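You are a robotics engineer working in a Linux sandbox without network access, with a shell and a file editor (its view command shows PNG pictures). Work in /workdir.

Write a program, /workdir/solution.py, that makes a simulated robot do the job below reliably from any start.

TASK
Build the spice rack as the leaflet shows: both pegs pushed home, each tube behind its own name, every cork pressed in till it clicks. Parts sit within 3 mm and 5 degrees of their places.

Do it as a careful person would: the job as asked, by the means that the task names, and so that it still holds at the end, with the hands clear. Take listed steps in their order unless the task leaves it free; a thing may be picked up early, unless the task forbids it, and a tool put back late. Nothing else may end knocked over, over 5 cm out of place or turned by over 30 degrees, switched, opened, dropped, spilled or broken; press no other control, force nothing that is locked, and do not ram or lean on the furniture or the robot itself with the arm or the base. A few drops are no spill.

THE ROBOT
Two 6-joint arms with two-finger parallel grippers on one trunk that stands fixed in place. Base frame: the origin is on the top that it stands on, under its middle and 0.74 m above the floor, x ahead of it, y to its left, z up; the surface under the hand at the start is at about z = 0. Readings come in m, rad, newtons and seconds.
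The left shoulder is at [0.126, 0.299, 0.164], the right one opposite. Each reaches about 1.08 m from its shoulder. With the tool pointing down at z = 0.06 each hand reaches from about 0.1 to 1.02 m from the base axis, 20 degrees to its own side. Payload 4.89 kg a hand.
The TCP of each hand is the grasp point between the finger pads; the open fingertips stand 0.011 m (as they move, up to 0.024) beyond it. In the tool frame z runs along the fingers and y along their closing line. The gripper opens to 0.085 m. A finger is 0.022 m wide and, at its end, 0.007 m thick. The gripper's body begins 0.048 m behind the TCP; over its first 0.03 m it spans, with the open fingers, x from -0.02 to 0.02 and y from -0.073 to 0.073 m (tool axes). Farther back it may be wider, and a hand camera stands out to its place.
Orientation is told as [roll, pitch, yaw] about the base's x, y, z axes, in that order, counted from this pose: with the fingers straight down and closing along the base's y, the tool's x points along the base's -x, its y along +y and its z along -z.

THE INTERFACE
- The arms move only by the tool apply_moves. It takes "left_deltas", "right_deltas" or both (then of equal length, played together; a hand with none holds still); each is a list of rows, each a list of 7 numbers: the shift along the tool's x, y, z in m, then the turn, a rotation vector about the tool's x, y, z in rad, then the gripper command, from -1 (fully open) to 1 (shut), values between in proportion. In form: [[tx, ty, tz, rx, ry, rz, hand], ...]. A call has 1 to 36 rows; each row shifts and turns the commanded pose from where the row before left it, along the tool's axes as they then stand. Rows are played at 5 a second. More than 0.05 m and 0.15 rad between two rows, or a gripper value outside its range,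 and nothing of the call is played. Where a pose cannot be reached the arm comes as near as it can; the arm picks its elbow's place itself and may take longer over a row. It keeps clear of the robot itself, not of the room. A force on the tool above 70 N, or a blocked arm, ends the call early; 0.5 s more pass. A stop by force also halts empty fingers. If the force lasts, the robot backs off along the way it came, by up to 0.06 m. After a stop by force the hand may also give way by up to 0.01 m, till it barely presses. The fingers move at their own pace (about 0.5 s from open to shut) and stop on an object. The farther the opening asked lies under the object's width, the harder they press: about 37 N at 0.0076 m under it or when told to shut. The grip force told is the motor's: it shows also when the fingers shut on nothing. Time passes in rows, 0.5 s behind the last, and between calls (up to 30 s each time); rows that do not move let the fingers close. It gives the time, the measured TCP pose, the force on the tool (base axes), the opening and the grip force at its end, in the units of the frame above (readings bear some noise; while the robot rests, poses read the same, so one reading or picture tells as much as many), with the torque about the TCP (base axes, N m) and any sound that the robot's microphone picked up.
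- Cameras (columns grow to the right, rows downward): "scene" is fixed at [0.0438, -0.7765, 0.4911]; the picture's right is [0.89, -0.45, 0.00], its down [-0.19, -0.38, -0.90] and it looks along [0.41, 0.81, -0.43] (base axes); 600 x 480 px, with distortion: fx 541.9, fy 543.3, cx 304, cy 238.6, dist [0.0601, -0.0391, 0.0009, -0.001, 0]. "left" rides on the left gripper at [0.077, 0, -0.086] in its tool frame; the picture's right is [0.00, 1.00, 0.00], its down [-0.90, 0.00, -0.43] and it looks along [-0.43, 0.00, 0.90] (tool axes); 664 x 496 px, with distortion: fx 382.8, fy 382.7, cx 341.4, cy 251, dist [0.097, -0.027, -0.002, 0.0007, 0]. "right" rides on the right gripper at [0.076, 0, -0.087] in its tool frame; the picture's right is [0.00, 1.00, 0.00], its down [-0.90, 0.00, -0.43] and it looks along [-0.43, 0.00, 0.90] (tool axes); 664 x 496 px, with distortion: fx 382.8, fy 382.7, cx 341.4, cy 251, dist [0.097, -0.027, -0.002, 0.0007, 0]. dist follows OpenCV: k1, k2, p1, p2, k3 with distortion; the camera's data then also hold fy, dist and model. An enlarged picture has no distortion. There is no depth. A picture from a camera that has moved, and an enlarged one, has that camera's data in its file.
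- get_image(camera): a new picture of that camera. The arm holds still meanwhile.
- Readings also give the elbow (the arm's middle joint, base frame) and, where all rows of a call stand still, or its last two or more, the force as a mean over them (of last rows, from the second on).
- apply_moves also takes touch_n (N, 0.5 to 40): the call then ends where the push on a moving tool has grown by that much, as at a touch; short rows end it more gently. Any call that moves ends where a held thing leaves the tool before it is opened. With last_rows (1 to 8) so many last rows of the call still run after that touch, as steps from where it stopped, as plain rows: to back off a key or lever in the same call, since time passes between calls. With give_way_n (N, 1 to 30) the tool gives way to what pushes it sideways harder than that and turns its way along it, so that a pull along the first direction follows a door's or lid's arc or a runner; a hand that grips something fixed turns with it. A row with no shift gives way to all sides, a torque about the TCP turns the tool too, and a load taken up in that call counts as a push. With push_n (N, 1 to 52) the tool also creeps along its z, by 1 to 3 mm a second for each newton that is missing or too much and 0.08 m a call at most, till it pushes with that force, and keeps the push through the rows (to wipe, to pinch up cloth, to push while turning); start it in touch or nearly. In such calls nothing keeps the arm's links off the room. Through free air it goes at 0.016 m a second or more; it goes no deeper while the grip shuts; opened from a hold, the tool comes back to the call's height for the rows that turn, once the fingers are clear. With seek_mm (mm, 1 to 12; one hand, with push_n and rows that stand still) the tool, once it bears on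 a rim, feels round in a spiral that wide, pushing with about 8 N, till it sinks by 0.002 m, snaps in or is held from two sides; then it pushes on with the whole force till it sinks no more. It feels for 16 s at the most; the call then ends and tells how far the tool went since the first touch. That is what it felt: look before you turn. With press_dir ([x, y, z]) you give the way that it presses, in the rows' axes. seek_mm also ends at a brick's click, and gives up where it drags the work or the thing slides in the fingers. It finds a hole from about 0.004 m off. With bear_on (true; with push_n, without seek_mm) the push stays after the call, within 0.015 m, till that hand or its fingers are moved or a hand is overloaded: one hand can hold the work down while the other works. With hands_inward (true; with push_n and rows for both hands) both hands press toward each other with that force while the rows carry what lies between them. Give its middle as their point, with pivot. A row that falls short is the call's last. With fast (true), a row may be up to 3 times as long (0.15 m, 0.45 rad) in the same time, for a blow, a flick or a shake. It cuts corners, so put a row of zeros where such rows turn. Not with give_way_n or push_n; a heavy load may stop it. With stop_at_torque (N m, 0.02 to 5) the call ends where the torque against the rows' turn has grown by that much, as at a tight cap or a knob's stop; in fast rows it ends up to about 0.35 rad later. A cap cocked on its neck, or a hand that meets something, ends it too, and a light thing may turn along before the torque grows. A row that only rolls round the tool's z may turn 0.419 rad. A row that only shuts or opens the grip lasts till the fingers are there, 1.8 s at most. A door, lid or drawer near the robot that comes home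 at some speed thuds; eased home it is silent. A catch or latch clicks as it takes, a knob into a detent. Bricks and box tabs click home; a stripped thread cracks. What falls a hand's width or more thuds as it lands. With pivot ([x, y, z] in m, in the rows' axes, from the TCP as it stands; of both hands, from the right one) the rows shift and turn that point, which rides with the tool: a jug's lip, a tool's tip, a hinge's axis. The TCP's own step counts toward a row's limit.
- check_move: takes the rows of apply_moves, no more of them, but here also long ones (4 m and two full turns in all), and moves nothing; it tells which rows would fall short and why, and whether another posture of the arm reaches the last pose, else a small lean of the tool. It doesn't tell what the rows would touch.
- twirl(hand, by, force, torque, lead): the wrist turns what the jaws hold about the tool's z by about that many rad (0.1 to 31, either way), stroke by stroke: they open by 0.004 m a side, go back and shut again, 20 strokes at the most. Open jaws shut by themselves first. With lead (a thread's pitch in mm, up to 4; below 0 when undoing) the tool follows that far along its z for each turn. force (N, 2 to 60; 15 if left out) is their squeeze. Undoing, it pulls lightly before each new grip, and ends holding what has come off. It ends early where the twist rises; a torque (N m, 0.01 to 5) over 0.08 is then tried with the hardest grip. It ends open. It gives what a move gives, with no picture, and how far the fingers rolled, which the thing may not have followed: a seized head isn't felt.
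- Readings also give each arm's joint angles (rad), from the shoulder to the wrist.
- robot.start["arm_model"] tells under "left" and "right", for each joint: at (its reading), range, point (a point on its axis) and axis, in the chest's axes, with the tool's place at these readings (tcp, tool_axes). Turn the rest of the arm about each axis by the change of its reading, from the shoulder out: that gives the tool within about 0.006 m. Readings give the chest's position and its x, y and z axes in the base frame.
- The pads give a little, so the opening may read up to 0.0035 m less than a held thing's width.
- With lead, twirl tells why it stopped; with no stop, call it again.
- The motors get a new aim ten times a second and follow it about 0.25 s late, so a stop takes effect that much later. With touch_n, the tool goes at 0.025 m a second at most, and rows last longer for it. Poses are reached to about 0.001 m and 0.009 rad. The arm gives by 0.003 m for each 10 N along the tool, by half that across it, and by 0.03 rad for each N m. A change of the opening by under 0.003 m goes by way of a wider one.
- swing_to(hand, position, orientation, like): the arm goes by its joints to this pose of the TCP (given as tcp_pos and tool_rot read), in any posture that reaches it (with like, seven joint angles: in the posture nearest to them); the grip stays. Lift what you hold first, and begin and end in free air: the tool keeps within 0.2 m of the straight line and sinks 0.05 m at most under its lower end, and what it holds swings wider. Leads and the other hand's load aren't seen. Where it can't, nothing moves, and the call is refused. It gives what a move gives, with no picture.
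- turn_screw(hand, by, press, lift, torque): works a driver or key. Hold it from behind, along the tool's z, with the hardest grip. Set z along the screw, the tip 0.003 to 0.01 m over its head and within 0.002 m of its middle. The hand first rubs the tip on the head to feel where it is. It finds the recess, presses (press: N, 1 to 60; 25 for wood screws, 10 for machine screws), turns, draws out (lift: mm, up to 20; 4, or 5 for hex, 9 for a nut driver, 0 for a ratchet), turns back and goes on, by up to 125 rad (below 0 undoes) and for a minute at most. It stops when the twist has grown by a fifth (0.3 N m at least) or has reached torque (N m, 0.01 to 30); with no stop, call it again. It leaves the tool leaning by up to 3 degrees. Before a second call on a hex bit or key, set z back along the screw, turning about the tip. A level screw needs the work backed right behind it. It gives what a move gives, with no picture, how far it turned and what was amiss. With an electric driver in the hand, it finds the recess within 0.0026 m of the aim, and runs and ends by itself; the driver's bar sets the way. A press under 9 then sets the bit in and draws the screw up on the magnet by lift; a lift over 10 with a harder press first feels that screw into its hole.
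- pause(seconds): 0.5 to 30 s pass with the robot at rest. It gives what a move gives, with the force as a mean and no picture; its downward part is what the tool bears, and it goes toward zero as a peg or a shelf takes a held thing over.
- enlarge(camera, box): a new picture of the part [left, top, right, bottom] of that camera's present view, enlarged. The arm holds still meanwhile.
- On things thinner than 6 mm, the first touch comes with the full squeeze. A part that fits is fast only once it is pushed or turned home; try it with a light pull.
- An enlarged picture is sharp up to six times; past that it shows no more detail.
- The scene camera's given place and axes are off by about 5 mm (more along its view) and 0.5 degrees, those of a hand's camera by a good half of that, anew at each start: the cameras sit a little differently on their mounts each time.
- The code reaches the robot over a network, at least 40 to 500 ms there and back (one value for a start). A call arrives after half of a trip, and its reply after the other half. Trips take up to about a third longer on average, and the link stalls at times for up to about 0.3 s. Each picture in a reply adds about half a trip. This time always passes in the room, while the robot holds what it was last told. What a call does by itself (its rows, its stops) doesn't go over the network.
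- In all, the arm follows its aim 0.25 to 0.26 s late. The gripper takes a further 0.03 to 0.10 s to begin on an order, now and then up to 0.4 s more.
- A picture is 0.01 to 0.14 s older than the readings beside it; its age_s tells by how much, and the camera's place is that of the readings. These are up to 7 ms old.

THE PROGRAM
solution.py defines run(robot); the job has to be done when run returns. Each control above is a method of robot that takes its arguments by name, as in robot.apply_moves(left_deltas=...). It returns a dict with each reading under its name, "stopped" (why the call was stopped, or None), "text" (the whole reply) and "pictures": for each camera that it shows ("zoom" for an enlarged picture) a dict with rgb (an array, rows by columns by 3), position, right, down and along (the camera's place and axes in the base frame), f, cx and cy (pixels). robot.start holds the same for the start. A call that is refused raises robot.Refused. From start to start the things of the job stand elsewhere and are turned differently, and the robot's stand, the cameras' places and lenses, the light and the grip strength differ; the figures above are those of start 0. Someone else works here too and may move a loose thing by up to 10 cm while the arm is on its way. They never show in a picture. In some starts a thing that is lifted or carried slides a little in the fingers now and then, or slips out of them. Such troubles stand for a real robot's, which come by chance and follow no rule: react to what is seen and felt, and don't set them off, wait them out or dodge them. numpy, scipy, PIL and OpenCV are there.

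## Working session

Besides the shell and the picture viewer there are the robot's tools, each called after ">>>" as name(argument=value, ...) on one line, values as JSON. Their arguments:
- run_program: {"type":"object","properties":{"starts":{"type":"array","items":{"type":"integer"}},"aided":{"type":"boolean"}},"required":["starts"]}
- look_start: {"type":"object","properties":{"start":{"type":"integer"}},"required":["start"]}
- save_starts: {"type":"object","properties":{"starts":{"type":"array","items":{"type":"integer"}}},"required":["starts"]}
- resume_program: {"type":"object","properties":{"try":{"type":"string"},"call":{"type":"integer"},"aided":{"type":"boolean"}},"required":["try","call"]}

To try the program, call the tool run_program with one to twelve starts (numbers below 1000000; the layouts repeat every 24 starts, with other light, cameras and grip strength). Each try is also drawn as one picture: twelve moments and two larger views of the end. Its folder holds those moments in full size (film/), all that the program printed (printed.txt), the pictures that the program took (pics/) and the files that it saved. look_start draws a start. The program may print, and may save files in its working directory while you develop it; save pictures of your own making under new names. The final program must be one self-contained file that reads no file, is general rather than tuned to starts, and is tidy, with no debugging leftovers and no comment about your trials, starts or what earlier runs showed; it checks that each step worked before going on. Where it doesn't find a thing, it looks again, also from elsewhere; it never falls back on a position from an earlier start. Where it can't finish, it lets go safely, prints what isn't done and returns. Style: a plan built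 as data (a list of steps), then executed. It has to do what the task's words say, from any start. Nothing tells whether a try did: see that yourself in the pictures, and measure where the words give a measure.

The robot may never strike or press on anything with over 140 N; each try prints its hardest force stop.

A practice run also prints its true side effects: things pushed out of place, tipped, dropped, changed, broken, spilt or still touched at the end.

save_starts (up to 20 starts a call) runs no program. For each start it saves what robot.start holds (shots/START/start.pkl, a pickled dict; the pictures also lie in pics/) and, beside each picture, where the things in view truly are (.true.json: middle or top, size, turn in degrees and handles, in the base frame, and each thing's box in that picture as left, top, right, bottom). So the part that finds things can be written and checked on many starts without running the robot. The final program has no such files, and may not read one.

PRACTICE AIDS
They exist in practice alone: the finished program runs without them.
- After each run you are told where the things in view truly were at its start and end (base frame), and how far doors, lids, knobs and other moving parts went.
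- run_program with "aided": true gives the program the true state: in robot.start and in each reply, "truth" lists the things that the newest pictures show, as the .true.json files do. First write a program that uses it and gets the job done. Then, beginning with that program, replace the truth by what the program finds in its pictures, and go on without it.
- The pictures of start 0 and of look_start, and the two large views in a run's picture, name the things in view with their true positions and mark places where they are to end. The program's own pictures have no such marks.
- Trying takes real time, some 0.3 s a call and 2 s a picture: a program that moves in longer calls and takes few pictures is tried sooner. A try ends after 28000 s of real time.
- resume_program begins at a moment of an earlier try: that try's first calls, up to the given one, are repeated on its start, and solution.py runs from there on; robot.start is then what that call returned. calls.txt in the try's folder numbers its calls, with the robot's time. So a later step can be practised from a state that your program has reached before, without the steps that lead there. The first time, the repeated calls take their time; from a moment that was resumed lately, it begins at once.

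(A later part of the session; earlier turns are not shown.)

>>> run_program(starts=[157,159,161,162,164,166,167,146])

```text
start 157: the program ran to its end; ended at 624 s after 382 calls; force stops 0; side effects: none; picture: runs/027_start157/film.png
truly, at the start (base frame, m): slate plinth middle [0.159, 0.132, 0.012], turned -176.0 degrees; oak upright middle [0.355, -0.179, 0.051], turned -97.0 degrees; walnut peg middle [0.473, -0.02, 0.008], turned -132.0 degrees; oak upright middle [0.218, -0.101, 0.051], turned 73.0 degrees; walnut peg middle [0.488, -0.141, 0.008], turned 87.0 degrees; oak rail middle [0.399, 0.05, 0.007], turned -90.0 degrees; red pepper tube middle [0.347, 0.373, 0.073], turned -111.0 degrees; oregano tube middle [0.411, 0.377, 0.073], turned -111.0 degrees; turmeric tube middle [0.366, 0.423, 0.073], turned -111.0 degrees; cajun tube middle [0.43, 0.428, 0.073], turned -111.0 degrees; garlic tube middle [0.385, 0.474, 0.073], turned -111.0 degrees; cayenne tube middle [0.328, 0.322, 0.073], turned -111.0 degrees; curry tube middle [0.392, 0.327, 0.073], turned -111.0 degrees; cork stopper middle [0.319, -0.031, 0.013], turned -120.0 degrees; cork stopper middle [0.279, -0.2, 0.013], turned -75.0 degrees; cork stopper middle [0.219, 0.025, 0.013], turned -62.0 degrees
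truly, at the end (base frame, m): slate plinth middle [0.159, 0.132, 0.012], turned -176.0 degrees; oak upright middle [0.002, 0.111, 0.061], turned -176.0 degrees; walnut peg middle [0.364, 0.089, 0.008], turned -172.0 degrees; oak upright middle [0.317, 0.131, 0.061], turned 4.0 degrees; walnut peg middle [0.435, -0.145, 0.032], turned 31.0 degrees; oak rail middle [0.159, 0.121, 0.083], turned 4.0 degrees; red pepper tube middle [0.347, 0.373, 0.073], turned -111.0 degrees; oregano tube middle [0.411, 0.377, 0.073], turned -111.0 degrees; turmeric tube middle [0.366, 0.423, 0.073], turned -111.0 degrees; cajun tube middle [0.43, 0.428, 0.073], turned -111.0 degrees; garlic tube middle [0.385, 0.474, 0.073], turned -111.0 degrees; cayenne tube middle [0.328, 0.322, 0.073], turned -111.0 degrees; curry tube middle [0.392, 0.327, 0.073], turned -111.0 degrees; cork stopper middle [0.319, -0.031, 0.013], turned -120.0 degrees; cork stopper middle [0.279, -0.2, 0.013], turned -75.0 degrees; cork stopper middle [0.219, 0.025, 0.013], turned -62.0 degrees
py", line 1639, in build
    self.seek(step)
    ~~~~~~~~~^^^^^^
  File "solution.py", line 1448, in seek
    raise LookupError(f"no part for {step.name} was found")
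LookupError: no part for peg 1 was found

During handling of the above exception, another exception occurred:

Traceback (most recent call last):
  File "solution.py", line 1796, in run
    try: _run0(robot)
         ~~~~~^^^^^^^
  File "solution.py", line 1687, in run
    if cell.carry_out(step):
       ~~~~~~~~~~~~~~^^^^^^
  File "solution.py", line 1789, in _co2
    except LookupError as e: print(e); ok = False
                             ~~~~~^^^
  File "solution.py", line 1709, in print
    if 'file' in k or a[0].startswith(('FAILED', 'Stopped', 'Not', 'The', 'Trace', 'no part')) or len(a[0]) > 200: _print(*a, **k)
                      ^^^^^^^^^^^^^^^
AttributeError: 'LookupError' object has no attribute 'startswith'

real 819s cpu 77s calls 382 pics 82

start 159: the program ran to its end; ended at 1327 s after 752 calls; force stops 0; side effects: none; picture: runs/027_start159/film.png
truly, at the start (base frame, m): slate plinth middle [0.333, 0.068, 0.012], turned -98.0 degrees; oak upright middle [0.221, 0.024, 0.051], turned -39.0 degrees; walnut peg middle [0.452, 0.243, 0.008], turned 113.0 degrees; oak upright middle [0.348, -0.158, 0.051], turned 21.0 degrees; walnut peg middle [0.459, -0.051, 0.008], turned 178.0 degrees; oak rail middle [0.132, 0.134, 0.007], turned -91.0 degrees; red pepper tube middle [0.39, 0.394, 0.073], turned -91.0 degrees; oregano tube middle [0.448, 0.42, 0.073], turned -91.0 degrees; turmeric tube middle [0.39, 0.448, 0.073], turned -91.0 degrees; cajun tube middle [0.449, 0.474, 0.073], turned -91.0 degrees; garlic tube middle [0.391, 0.502, 0.073], turned -91.0 degrees; cayenne tube middle [0.389, 0.34, 0.073], turned -91.0 degrees; curry tube middle [0.447, 0.366, 0.073], turned -91.0 degrees; cork stopper middle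 [0.254, -0.171, 0.013], turned -116.0 degrees; cork stopper middle [0.236, -0.069, 0.013], turned 177.0 degrees; cork stopper middle [0.182, -0.28, 0.013], turned -80.0 degrees
truly, at the end (base frame, m): slate plinth middle [0.333, 0.068, 0.012], turned -98.0 degrees; oak upright middle [0.323, -0.09, 0.061], turned -98.0 degrees; walnut peg middle [0.351, 0.225, 0.094], turned -97.0 degrees; oak upright middle [0.365, 0.224, 0.061], turned 82.0 degrees; walnut peg middle [0.309, -0.088, 0.094], turned 83.0 degrees; oak rail middle [0.344, 0.067, 0.083], turned -98.0 degrees; red pepper tube middle [0.36, 0.185, 0.079], turned -98.0 degrees; oregano tube middle [0.355, 0.147, 0.079], turned -97.0 degrees; turmeric tube middle [0.35, 0.106, 0.079], turned -102.0 degrees; cajun tube middle [0.344, 0.067, 0.079], turned -98.0 degrees; garlic tube middle [0.338, 0.026, 0.079], turned -98.0 degrees; cayenne tube middle [0.334, -0.012, 0.079], turned -98.0 degrees; curry tube middle [0.327, -0.052, 0.079], turned -97.0 degrees; cork stopper middle [0.36, 0.185, 0.145], turned -97.0 degrees; cork stopper middle [0.35, 0.106, 0.145], turned -147.0 degrees; cork stopper middle [0.338, 0.026, 0.145], turned -57.0 degrees
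The rack is built.
real 1759s cpu 79s calls 752 pics 127

start 161: the program ran to its end; ended at 578 s after 309 calls; force stops 0; side effects: none; picture: runs/027_start161/film.png
truly, at the start (base frame, m): slate plinth middle [0.214, 0.086, 0.012], turned -86.0 degrees; oak upright middle [0.208, -0.357, 0.051], turned 122.0 degrees; walnut peg middle [0.463, 0.157, 0.008], turned 170.0 degrees; oak upright middle [0.422, -0.429, 0.051], turned -152.0 degrees; walnut peg middle [0.471, -0.12, 0.008], turned -157.0 degrees; oak rail middle [0.399, 0.009, 0.007], turned -86.0 degrees; red pepper tube middle [0.366, 0.305, 0.073], turned -68.0 degrees; oregano tube middle [0.409, 0.352, 0.073], turned -68.0 degrees; turmeric tube middle [0.345, 0.355, 0.073], turned -68.0 degrees; cajun tube middle [0.389, 0.402, 0.073], turned -68.0 degrees; garlic tube middle [0.325, 0.405, 0.073], turned -68.0 degrees; cayenne tube middle [0.387, 0.255, 0.073], turned -68.0 degrees; curry tube middle [0.43, 0.303, 0.073], turned -68.0 degrees; cork stopper middle [0.275, -0.14, 0.013], turned 137.0 degrees; cork stopper middle [0.196, -0.216, 0.013], turned -51.0 degrees; cork stopper middle [0.317, -0.088, 0.013], turned -103.0 degrees
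truly, at the end (base frame, m): slate plinth middle [0.214, 0.086, 0.012], turned -86.0 degrees; oak upright middle [0.214, 0.245, 0.061], turned 94.0 degrees; walnut peg middle [0.241, -0.066, 0.119], turned -89.0 degrees; oak upright middle [0.236, -0.071, 0.061], turned -86.0 degrees; walnut peg middle [0.2, 0.244, 0.094], turned -86.0 degrees; oak rail middle [0.225, 0.087, 0.083], turned -86.0 degrees; red pepper tube middle [0.366, 0.305, 0.073], turned -68.0 degrees; oregano tube middle [0.409, 0.352, 0.073], turned -68.0 degrees; turmeric tube middle [0.345, 0.355, 0.073], turned -68.0 degrees; cajun tube middle [0.389, 0.402, 0.073], turned -68.0 degrees; garlic tube middle [0.325, 0.405, 0.073], turned -68.0 degrees; cayenne tube middle [0.387, 0.255, 0.073], turned -68.0 degrees; curry tube middle [0.43, 0.303, 0.073], turned -68.0 degrees; cork stopper middle [0.275, -0.14, 0.013], turned 137.0 degrees; cork stopper middle [0.196, -0.216, 0.013], turned -51.0 degrees; cork stopper middle [0.317, -0.088, 0.013], turned -103.0 degrees
py", line 1639, in build
    self.seek(step)
    ~~~~~~~~~^^^^^^
  File "solution.py", line 1448, in seek
    raise LookupError(f"no part for {step.name} was found")
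LookupError: no part for peg 2 was found

During handling of the above exception, another exception occurred:

Traceback (most recent call last):
  File "solution.py", line 1796, in run
    try: _run0(robot)
         ~~~~~^^^^^^^
  File "solution.py", line 1687, in run
    if cell.carry_out(step):
       ~~~~~~~~~~~~~~^^^^^^
  File "solution.py", line 1789, in _co2
    except LookupError as e: print(e); ok = False
                             ~~~~~^^^
  File "solution.py", line 1709, in print
    if 'file' in k or a[0].startswith(('FAILED', 'Stopped', 'Not', 'The', 'Trace', 'no part')) or len(a[0]) > 200: _print(*a, **k)
                      ^^^^^^^^^^^^^^^
AttributeError: 'LookupError' object has no attribute 'startswith'

real 705s cpu 54s calls 309 pics 64

start 162: the program ran to its end; ended at 1361 s after 702 calls; force stops 0; side effects: none; picture: runs/027_start162/film.png
truly, at the start (base frame, m): slate plinth middle [0.187, 0.078, 0.012], turned 79.0 degrees; oak upright middle [0.41, -0.201, 0.051], turned 63.0 degrees; walnut peg middle [0.413, 0.054, 0.008], turned -75.0 degrees; oak upright middle [0.286, -0.283, 0.051], turned 126.0 degrees; walnut peg middle [0.446, -0.022, 0.008], turned -63.0 degrees; oak rail middle [0.331, -0.027, 0.007], turned 90.0 degrees; red pepper tube middle [0.331, 0.33, 0.073], turned -89.0 degrees; oregano tube middle [0.389, 0.358, 0.073], turned -89.0 degrees; turmeric tube middle [0.33, 0.384, 0.073], turned -89.0 degrees; cajun tube middle [0.388, 0.412, 0.073], turned -89.0 degrees; garlic tube middle [0.329, 0.438, 0.073], turned -89.0 degrees; cayenne tube middle [0.332, 0.276, 0.073], turned -89.0 degrees; curry tube middle [0.389, 0.304, 0.073], turned -89.0 degrees; cork stopper middle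 [0.435, -0.075, 0.013], turned 93.0 degrees; cork stopper middle [0.15, -0.269, 0.013], turned -89.0 degrees; cork stopper middle [0.177, -0.399, 0.013], turned -163.0 degrees
truly, at the end (base frame, m): slate plinth middle [0.187, 0.078, 0.012], turned 79.0 degrees; oak upright middle [0.147, -0.075, 0.061], turned 79.0 degrees; walnut peg middle [0.161, -0.078, 0.094], turned 79.0 degrees; oak upright middle [0.205, 0.235, 0.061], turned -101.0 degrees; walnut peg middle [0.219, 0.233, 0.094], turned 80.0 degrees; oak rail middle [0.176, 0.08, 0.083], turned 79.0 degrees; red pepper tube middle [0.154, -0.038, 0.079], turned 79.0 degrees; oregano tube middle [0.162, 0.001, 0.079], turned 79.0 degrees; turmeric tube middle [0.168, 0.041, 0.079], turned 81.0 degrees; cajun tube middle [0.176, 0.081, 0.079], turned 80.0 degrees; garlic tube middle [0.184, 0.12, 0.079], turned 80.0 degrees; cayenne tube middle [0.19, 0.159, 0.079], turned 93.0 degrees; curry tube middle [0.198, 0.199, 0.079], turned 80.0 degrees; cork stopper middle [0.154, -0.038, 0.145], turned 129.0 degrees; cork stopper middle [0.183, -0.419, 0.012], turned -159.0 degrees; cork stopper middle [0.176, 0.08, 0.145], turned -114.0 degrees
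y", line 1639, in build
    self.seek(step)
    ~~~~~~~~~^^^^^^
  File "solution.py", line 1448, in seek
    raise LookupError(f"no part for {step.name} was found")
LookupError: no part for cork 5 was found

During handling of the above exception, another exception occurred:

Traceback (most recent call last):
  File "solution.py", line 1796, in run
    try: _run0(robot)
         ~~~~~^^^^^^^
  File "solution.py", line 1687, in run
    if cell.carry_out(step):
       ~~~~~~~~~~~~~~^^^^^^
  File "solution.py", line 1789, in _co2
    except LookupError as e: print(e); ok = False
                             ~~~~~^^^
  File "solution.py", line 1709, in print
    if 'file' in k or a[0].startswith(('FAILED', 'Stopped', 'Not', 'The', 'Trace', 'no part')) or len(a[0]) > 200: _print(*a, **k)
                      ^^^^^^^^^^^^^^^
AttributeError: 'LookupError' object has no attribute 'startswith'

real 1803s cpu 131s calls 702 pics 130

start 164: the program ran to its end; ended at 1246 s after 601 calls; force stops 0; side effects: none; picture: runs/027_start164/film.png
truly, at the start (base frame, m): slate plinth middle [0.191, 0.095, 0.012], turned 87.0 degrees; oak upright middle [0.208, -0.275, 0.051], turned -20.0 degrees; walnut peg middle [0.453, 0.098, 0.008], turned 21.0 degrees; oak upright middle [0.617, -0.26, 0.051], turned 158.0 degrees; walnut peg middle [0.477, -0.064, 0.008], turned 34.0 degrees; oak rail middle [0.362, -0.017, 0.007], turned -97.0 degrees; red pepper tube middle [0.361, 0.296, 0.073], turned -80.0 degrees; oregano tube middle [0.413, 0.332, 0.073], turned -80.0 degrees; turmeric tube middle [0.352, 0.349, 0.073], turned -80.0 degrees; cajun tube middle [0.404, 0.385, 0.073], turned -80.0 degrees; garlic tube middle [0.342, 0.402, 0.073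], turned -80.0 degrees; cayenne tube middle [0.37, 0.242, 0.073], turned -80.0 degrees; curry tube middle [0.422, 0.279, 0.073], turned -80.0 degrees; cork stopper middle [0.365, -0.341, 0.013], turned 1.0 degrees; cork stopper middle [0.402, -0.448, 0.013], turned 87.0 degrees; cork stopper middle [0.222, -0.127, 0.013], turned -156.0 degrees
truly, at the end (base frame, m): slate plinth middle [0.191, 0.095, 0.012], turned 87.0 degrees; oak upright middle [0.173, -0.063, 0.061], turned 87.0 degrees; walnut peg middle [0.202, 0.253, 0.094], turned 87.0 degrees; oak upright middle [0.187, 0.253, 0.061], turned -93.0 degrees; walnut peg middle [0.187, -0.063, 0.094], turned 87.0 degrees; oak rail middle [0.18, 0.096, 0.083], turned -93.0 degrees; red pepper tube middle [0.175, -0.024, 0.079], turned 87.0 degrees; oregano tube middle [0.176, 0.016, 0.079], turned 89.0 degrees; turmeric tube middle [0.18, 0.055, 0.079], turned 87.0 degrees; cajun tube middle [0.18, 0.095, 0.079], turned 88.0 degrees; garlic tube middle [0.336, 0.355, 0.093], turned -101.0 degrees; cayenne tube middle [0.184, 0.176, 0.079], turned 87.0 degrees; curry tube middle [0.185, 0.215, 0.079], turned 85.0 degrees; cork stopper middle [0.365, -0.341, 0.013], turned 1.0 degrees; cork stopper middle [0.176, 0.016, 0.145], turned 175.0 degrees; cork stopper middle [0.179, 0.055, 0.145], turned -144.0 degrees
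FAILED tube 5
The rack is built.
real 1567s cpu 110s calls 601 pics 107

start 166: the program ran to its end; ended at 1514 s after 878 calls; force stops 0; side effects: none; picture: runs/027_start166/film.png
truly, at the start (base frame, m): slate plinth middle [0.254, 0.118, 0.012], turned -87.0 degrees; oak upright middle [0.36, -0.371, 0.051], turned 14.0 degrees; walnut peg middle [0.439, 0.224, 0.008], turned 25.0 degrees; oak upright middle [0.596, -0.158, 0.051], turned -157.0 degrees; walnut peg middle [0.448, 0.028, 0.008], turned -19.0 degrees; oak rail middle [0.347, 0.117, 0.007], turned -90.0 degrees; red pepper tube middle [0.378, 0.404, 0.073], turned -82.0 degrees; oregano tube middle [0.432, 0.438, 0.073], turned -82.0 degrees; turmeric tube middle [0.37, 0.457, 0.073], turned -82.0 degrees; cajun tube middle [0.424, 0.492, 0.073], turned -82.0 degrees; garlic tube middle [0.363, 0.511, 0.073], turned -82.0 degrees; cayenne tube middle [0.385, 0.35, 0.073], turned -82.0 degrees; curry tube middle [0.439, 0.385, 0.073], turned -82.0 degrees; cork stopper middle [0.282, -0.245, 0.013], turned -134.0 degrees; cork stopper middle [0.425, -0.299, 0.013], turned 23.0 degrees; cork stopper middle [0.111, -0.222, 0.013], turned -176.0 degrees
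truly, at the end (base frame, m): slate plinth middle [0.254, 0.118, 0.012], turned -87.0 degrees; oak upright middle [0.257, 0.276, 0.061], turned 93.0 degrees; walnut peg middle [0.243, 0.275, 0.094], turned 93.0 degrees; oak upright middle [0.273, -0.039, 0.061], turned 93.0 degrees; walnut peg middle [0.259, -0.04, 0.094], turned -87.0 degrees; oak rail middle [0.265, 0.118, 0.083], turned -87.0 degrees; red pepper tube middle [0.259, 0.238, 0.079], turned -88.0 degrees; oregano tube middle [0.261, 0.198, 0.079], turned -91.0 degrees; turmeric tube middle [0.263, 0.159, 0.079], turned -87.0 degrees; cajun tube middle [0.265, 0.119, 0.079], turned -95.0 degrees; garlic tube middle [0.267, 0.079, 0.079], turned -92.0 degrees; cayenne tube middle [0.268, 0.038, 0.079], turned -88.0 degrees; curry tube middle [0.271, -0.001, 0.079], turned -177.0 degrees; cork stopper middle [0.261, 0.198, 0.145], turned -103.0 degrees; cork stopper middle [0.263, 0.159, 0.145], turned 56.0 degrees; cork stopper middle [0.267, 0.079, 0.145], turned -135.0 degrees
The rack is built.
real 2000s cpu 96s calls 878 pics 148

start 167: the program ran to its end; ended at 1665 s after 788 calls; force stops 0; side effects: none; picture: runs/027_start167/film.png
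truly, at the start (base frame, m): slate plinth middle [0.301, 0.108, 0.012], turned -91.0 degrees; oak upright middle [0.301, -0.208, 0.051], turned 149.0 degrees; walnut peg middle [0.46, 0.11, 0.008], turned 63.0 degrees; walnut peg middle [0.473, -0.049, 0.008], turned 179.0 degrees; oak rail middle [0.387, 0.109, 0.007], turned -90.0 degrees; red pepper tube middle [0.339, 0.443, 0.073], turned -112.0 degrees; oregano tube middle [0.403, 0.446, 0.073], turned -112.0 degrees; turmeric tube middle [0.36, 0.493, 0.073], turned -112.0 degrees; cajun tube middle [0.423, 0.496, 0.073], turned -112.0 degrees; garlic tube middle [0.38, 0.543, 0.073], turned -112.0 degrees; cayenne tube middle [0.319, 0.393, 0.073], turned -112.0 degrees; curry tube middle [0.383, 0.396, 0.073], turned -112.0 degrees; cork stopper middle [0.359, -0.334, 0.013], turned -172.0 degrees; cork stopper middle [0.147, -0.055, 0.013], turned -178.0 degrees; cork stopper middle [0.166, 0.05, 0.013], turned -131.0 degrees; cork stopper middle [0.293, -0.329, 0.013], turned 64.0 degrees
truly, at the end (base frame, m): slate plinth middle [0.301, 0.108, 0.012], turned -91.0 degrees; oak upright middle [0.308, -0.05, 0.061], turned -91.0 degrees; walnut peg middle [0.294, -0.049, 0.094], turned -92.0 degrees; oak upright middle [0.315, 0.266, 0.061], turned -91.0 degrees; walnut peg middle [0.301, 0.266, 0.094], turned -92.0 degrees; oak rail middle [0.312, 0.108, 0.083], turned -91.0 degrees; red pepper tube middle [0.315, 0.229, 0.079], turned -92.0 degrees; oregano tube middle [0.313, 0.189, 0.079], turned -92.0 degrees; turmeric tube middle [0.312, 0.148, 0.079], turned -91.0 degrees; cajun tube middle [0.312, 0.108, 0.079], turned -91.0 degrees; garlic tube middle [0.311, 0.068, 0.079], turned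 -85.0 degrees; cayenne tube middle [0.309, 0.029, 0.079], turned -91.0 degrees; curry tube middle [0.309, -0.011, 0.079], turned -94.0 degrees; cork stopper middle [0.312, 0.108, 0.145], turned -144.0 degrees; cork stopper middle [0.312, 0.148, 0.145], turned 179.0 degrees; cork stopper middle [0.313, 0.189, 0.145], turned -102.0 degrees
The rack is built.
real 1995s cpu 113s calls 788 pics 140

start 146: the program ran to its end; ended at 1127 s after 625 calls; force stops 0; side effects: none; picture: runs/027_start146/film.png
truly, at the start (base frame, m): slate plinth middle [0.288, 0.014, 0.012], turned -87.0 degrees; oak upright middle [0.198, -0.05, 0.051], turned 119.0 degrees; walnut peg middle [0.487, 0.058, 0.008], turned -79.0 degrees; oak upright middle [0.121, -0.072, 0.051], turned 51.0 degrees; walnut peg middle [0.468, -0.133, 0.008], turned -90.0 degrees; oak rail middle [0.385, -0.031, 0.007], turned 93.0 degrees; red pepper tube middle [0.409, 0.254, 0.073], turned -94.0 degrees; oregano tube middle [0.469, 0.278, 0.073], turned -94.0 degrees; turmeric tube middle [0.413, 0.308, 0.073], turned -94.0 degrees; cajun tube middle [0.472, 0.331, 0.073], turned -94.0 degrees; garlic tube middle [0.416, 0.362, 0.073], turned -94.0 degrees; cayenne tube middle [0.406, 0.2, 0.073], turned -94.0 degrees; curry tube middle [0.466, 0.224, 0.073], turned -94.0 degrees; cork stopper middle [0.193, 0.006, 0.013], turned 65.0 degrees; cork stopper middle [0.321, -0.521, 0.013], turned 59.0 degrees; cork stopper middle [0.51, -0.396, 0.013], turned 78.0 degrees
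truly, at the end (base frame, m): slate plinth middle [0.288, 0.014, 0.012], turned -87.0 degrees; oak upright middle [0.292, 0.172, 0.061], turned 93.0 degrees; walnut peg middle [0.278, 0.171, 0.094], turned -87.0 degrees; oak upright middle [0.306, -0.144, 0.061], turned 93.0 degrees; walnut peg middle [0.292, -0.144, 0.094], turned -87.0 degrees; oak rail middle [0.299, 0.014, 0.083], turned 93.0 degrees; red pepper tube middle [0.294, 0.134, 0.079], turned -88.0 degrees; oregano tube middle [0.295, 0.095, 0.079], turned -87.0 degrees; turmeric tube middle [0.297, 0.054, 0.079], turned -92.0 degrees; cajun tube middle [0.299, 0.014, 0.079], turned -87.0 degrees; garlic tube middle [0.301, -0.026, 0.079], turned -87.0 degrees; cayenne tube middle [0.302, -0.066, 0.079], turned -86.0 degrees; curry tube middle [0.303, -0.106, 0.079], turned -87.0 degrees; cork stopper middle [0.295, 0.095, 0.145], turned 114.0 degrees; cork stopper middle [0.303, -0.106, 0.145], turned -45.0 degrees; cork stopper middle [0.299, 0.014, 0.145], turned 141.0 degrees
The rack is built.
real 1471s cpu 72s calls 625 pics 102
```

```bash
cd /workdir; sed -i "s/a\[0\].startswith((/str(a[0]).startswith((/; s/len(a\[0\]) > 200/len(str(a[0])) > 200/" dev/wrap.py; for s in 157 161 162 164; do echo "#### $s"; grep "^==\|^pick\|!!\|^stock\|fallen_in\|leant\|limit" runs/027_start$s/log.txt | awk '/^==/{h=$0;n=0;next} {if($0~/^!!/ && h){print h; h=""}; if(!h) print}' | sed "s/{'plinth.*'tube'/tube/" | cut -c1-130 | uniq | head -32; done
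```

```text
#### 157
stock tube: 7, 'upright': 2, 'peg': 2, 'cork': 7} [  20. -546.] [742. 640.]
== upright 1 call 56 t=74
!! INJECT upright 1 row 7/20 at [281.  -8. 174.]
!! upright 1: the upright slipped out of the fingers
stock tube: 7, 'upright': 2, 'peg': 2, 'cork': 7} [  20. -546.] [742. 640.]
pick upright  at [276.2 -15.6  50.5] left cost 0.1 lean 0 call 78
== peg 1 call 137 t=232
!! peg 1: stopped 30 mm short of its seat
!! peg 1: stopped 36 mm short of its seat
!! peg 1: stopped 23 mm short of its seat
!! peg 1: it does not go in
stock tube: 7, 'upright': 2, 'peg': 1, 'cork': 7} [  20. -546.] [742. 640.]
   fallen_in []
pick peg  at [473.8 -20.5   8. ] right cost 0.6 lean 0 call 197
!! peg 1: the peg slipped out of the fingers
stock tube: 7, 'upright': 2, 'cork': 7, 'peg': 1} [  20. -546.] [742. 640.]
   fallen_in []
pick-drag peg [355.2  92.7   8. ]
!! peg 1: the peg could not be gripped where it lay, and was drawn out
stock tube: 7, 'upright': 2, 'cork': 6, 'peg': 2} [  20. -546.] [742. 640.]
pick peg  at [ 443.4 -162.3    8. ] left cost 0.7 lean 0 call 236
!! peg 1: the peg is not where it was
stock tube: 7, 'upright': 2, 'cork': 7, 'peg': 1} [  20. -546.] [742. 640.]
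   fallen_in []
pick-drag peg [359.4  90.6   8. ]
!! peg 1: the peg could not be gripped where it lay, and was drawn out
stock tube: 7, 'upright': 2, 'cork': 7, 'peg': 1} [  20. -546.] [742. 640.]
   fallen_in []
pick peg  at [ 443.2 -162.2    8. ] left cost 1.7 lean 0 call 269
!! peg 1: the peg is not where it was
stock tube: 7, 'upright': 2, 'cork': 7, 'peg': 1} [  20. -546.] [742. 640.]
   fallen_in []
#### 161
stock tube: 7, 'upright': 2, 'peg': 2, 'cork': 7} [  20. -596.] [748. 590.]
== upright 1 call 56 t=88
!! upright 1: the upright slipped out of the fingers
stock tube: 7, 'upright': 2, 'peg': 2, 'cork': 7} [  20. -596.] [748. 590.]
pick upright  at [ 207.9 -358.5   50.5] left cost 0.7 lean 0 call 82
== peg 2 call 207 t=408
!! INJECT peg 2 row 20/22 at [210. -73. 188.]
!! peg 2: the peg slipped out of the fingers
stock tube: 7, 'upright': 2, 'peg': 1, 'cork': 7} [  20. -596.] [748. 590.]
   fallen_in []
stock tube: 7, 'upright': 2, 'peg': 1, 'cork': 7} [  20. -596.] [748. 590.]
   fallen_in []
stock tube: 7, 'upright': 2, 'peg': 1, 'cork': 7} [  20. -596.] [748. 590.]
   fallen_in []
stock tube: 7, 'upright': 2, 'peg': 1, 'cork': 7} [  20. -596.] [748. 590.]
   fallen_in []
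!! py", line 1639, in build
#### 162
stock tube: 7, 'upright': 2, 'peg': 2, 'cork': 7} [  20. -596.] [746. 592.]
== peg 1 call 114 t=212
!! INJECT peg 1 row 28/36 at [209. -55. 190.]
!! peg 1: the peg slipped out of the fingers
stock tube: 7, 'upright': 2, 'peg': 2, 'cork': 7} [  20. -596.] [746. 592.]
pick peg  at [301.6  -0.1   8. ] right cost 0.5 lean 0 call 136
== tube 6 call 312 t=598
!! INJECT tube 6 row 6/36 at [326. 271. 264.]
!! tube 6: the tube slipped out of the fingers
stock tube: 7, 'upright': 2, 'peg': 2, 'cork': 7} [  20. -596.] [746. 592.]
pick tube tube 6 at [331.5 275.6  74.7] right cost 0.9 lean 0 call 342
== cork 3 call 427 t=823
!! INJECT cork 3 row 16/20 at [204.  18. 218.]
!! cork 3: the cork slipped out of the fingers
stock tube: 7, 'upright': 2, 'peg': 2, 'cork': 6} [  20. -596.] [746. 592.]
   fallen_in []
pick cork  at [ 126.6 -147.7   12.5] left cost 0.3 lean 0 call 451
== cork 4 call 469 t=901
!! INJECT cork 4 row 8/18 at [ 177. -196.  229.]
!! cork 4: the cork slipped out of the fingers
stock tube: 7, 'upright': 2, 'peg': 2, 'cork': 4} [  20. -596.] [746. 592.]
   fallen_in []
pick cork  at [ 268.5 -420.7   12.5] right cost 1.3 lean 8 call 493
== cork 5 call 511 t=975
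!! cork 5: the cork could not be gripped where it lay, and was drawn out
stock tube: 7, 'upright': 2, 'peg': 2, 'cork': 5} [  20. -596.] [746. 592.]
   fallen_in []
pick-drag cork [ 182.2 -425.8   12.9]
!! cork 5: the cork could not be gripped where it lay, and was drawn out
stock tube: 7, 'upright': 2, 'peg': 2, 'cork': 5} [  20. -596.] [746. 592.]
   fallen_in []
pick-drag cork [ 183.1 -419.3   12.6]
#### 164
stock tube: 7, 'upright': 1, 'peg': 2, 'cork': 7} [  20. -596.] [744. 588.]
== rail call 122 t=240
!! INJECT rail row 10/16 at [279.  82. 200.]
!! rail: the rail slipped out of the fingers
stock tube: 7, 'upright': 2, 'peg': 2, 'cork': 7, 'rail': 1} [  20. -596.] [744. 588.]
pick rail  at [282.4  83.5   7. ] left cost 0.3 lean 0 call 146
== tube 5 call 321 t=650
!! INJECT tube 5 row 9/19 at [334. 345. 212.]
   call 331 t=675 left travel F=[-1.4 -0.3 -0.5] gap=0.0001 the left upper arm leant on something, up to 4 N [0.3315, 0.333, 0.214
!! tube 5: the tube slipped out of the fingers
stock tube: 6, 'upright': 2, 'peg': 2, 'cork': 7, 'rail': 1} [  20. -596.] [744. 588.]
   fallen_in []
stock tube: 7, 'upright': 2, 'peg': 2, 'cork': 7, 'rail': 1} [  20. -596.] [744. 588.]
pick-drag tube [ 662.9 -199.    12.6]
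!! tube 5: no way to grip the tube, nor to draw it out
pick-drag tube [ 662.9 -199.    12.6]
!! tube 5: no way to grip the tube, nor to draw it out
pick-drag tube [ 662.9 -199.    12.6]
!! tube 5: no way to grip the tube, nor to draw it out
pick-drag tube [ 662.9 -199.    12.6]
!! tube 5: no way to grip the tube, nor to draw it out
pick-drag tube [ 662.9 -199.    12.6]
!! tube 5: no way to grip the tube, nor to draw it out
pick-drag tube [ 662.9 -199.    12.6]
!! tube 5: no way to grip the tube, nor to draw it out
pick-drag tube [ 662.9 -199.    12.6]
!! tube 5: no way to grip the tube, nor to draw it out
pick-drag tube [ 662.9 -199.    12.6]
!! tube 5: no way to grip the tube, nor to draw it out
!! FAILED tube 5
== cork 3 call 457 t=949
!! INJECT cork 3 row 11/22 at [351. -32. 209.]
```

```bash
cd /workdir; ls; ls src dev; wc -l src/*.py; ls runs 2>/dev/null | tail -20; cat dev/build.sh
```

```text
dev
pics
runs
shots
solution.py
src
start0
dev:
a.png
b.png
b_with_pads.py.txt
build.sh
c1_with_pads.py.txt
cal0.npy
cmcheck.py
fitdims.py
kin.py
lib0.py
lib1.py
lib2.py
lint.py
m0.png
m1.png
m2.png
m3.png
mk.py
mont.py
mounts.pkl
off.py
ortho.py
rec.py
sum.py
t_drop.py
t_move.py
t_plan.py
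t_survey.py
tiles.py
truth.pkl
truth.py
views.py
vis0.py
wrap.py

src:
a_geom.py
b_world.py
c1_edges.py
c2_search.py
d_arm.py
e_plan.py
f_cell.py
  182 src/a_geom.py
  202 src/b_world.py
  248 src/c1_edges.py
  191 src/c2_search.py
  228 src/d_arm.py
  217 src/e_plan.py
  429 src/f_cell.py
 1697 total
024_start141
025_start123
025_start124
025_start125
025_start127
025_start128
025_start129
025_start130
025_start131
025_start132
025_start133
026_start127
027_start146
027_start157
027_start159
027_start161
027_start162
027_start164
027_start166
027_start167
#!/bin/bash
cd /workdir; cat src/*.py > /tmp/core.py; python3 dev/lint.py /tmp/core.py
if [ "$1" = final ]; then cp /tmp/core.py solution.py; else (cat /tmp/core.py; echo; [ "$1" = drop ] && echo "DROP_TEST = True" || echo "DROP_TEST = False"; cat dev/wrap.py) > solution.py; fi
python3 -c "import ast;ast.parse(open('/workdir/solution.py').read())"; wc -l /tmp/core.py
```

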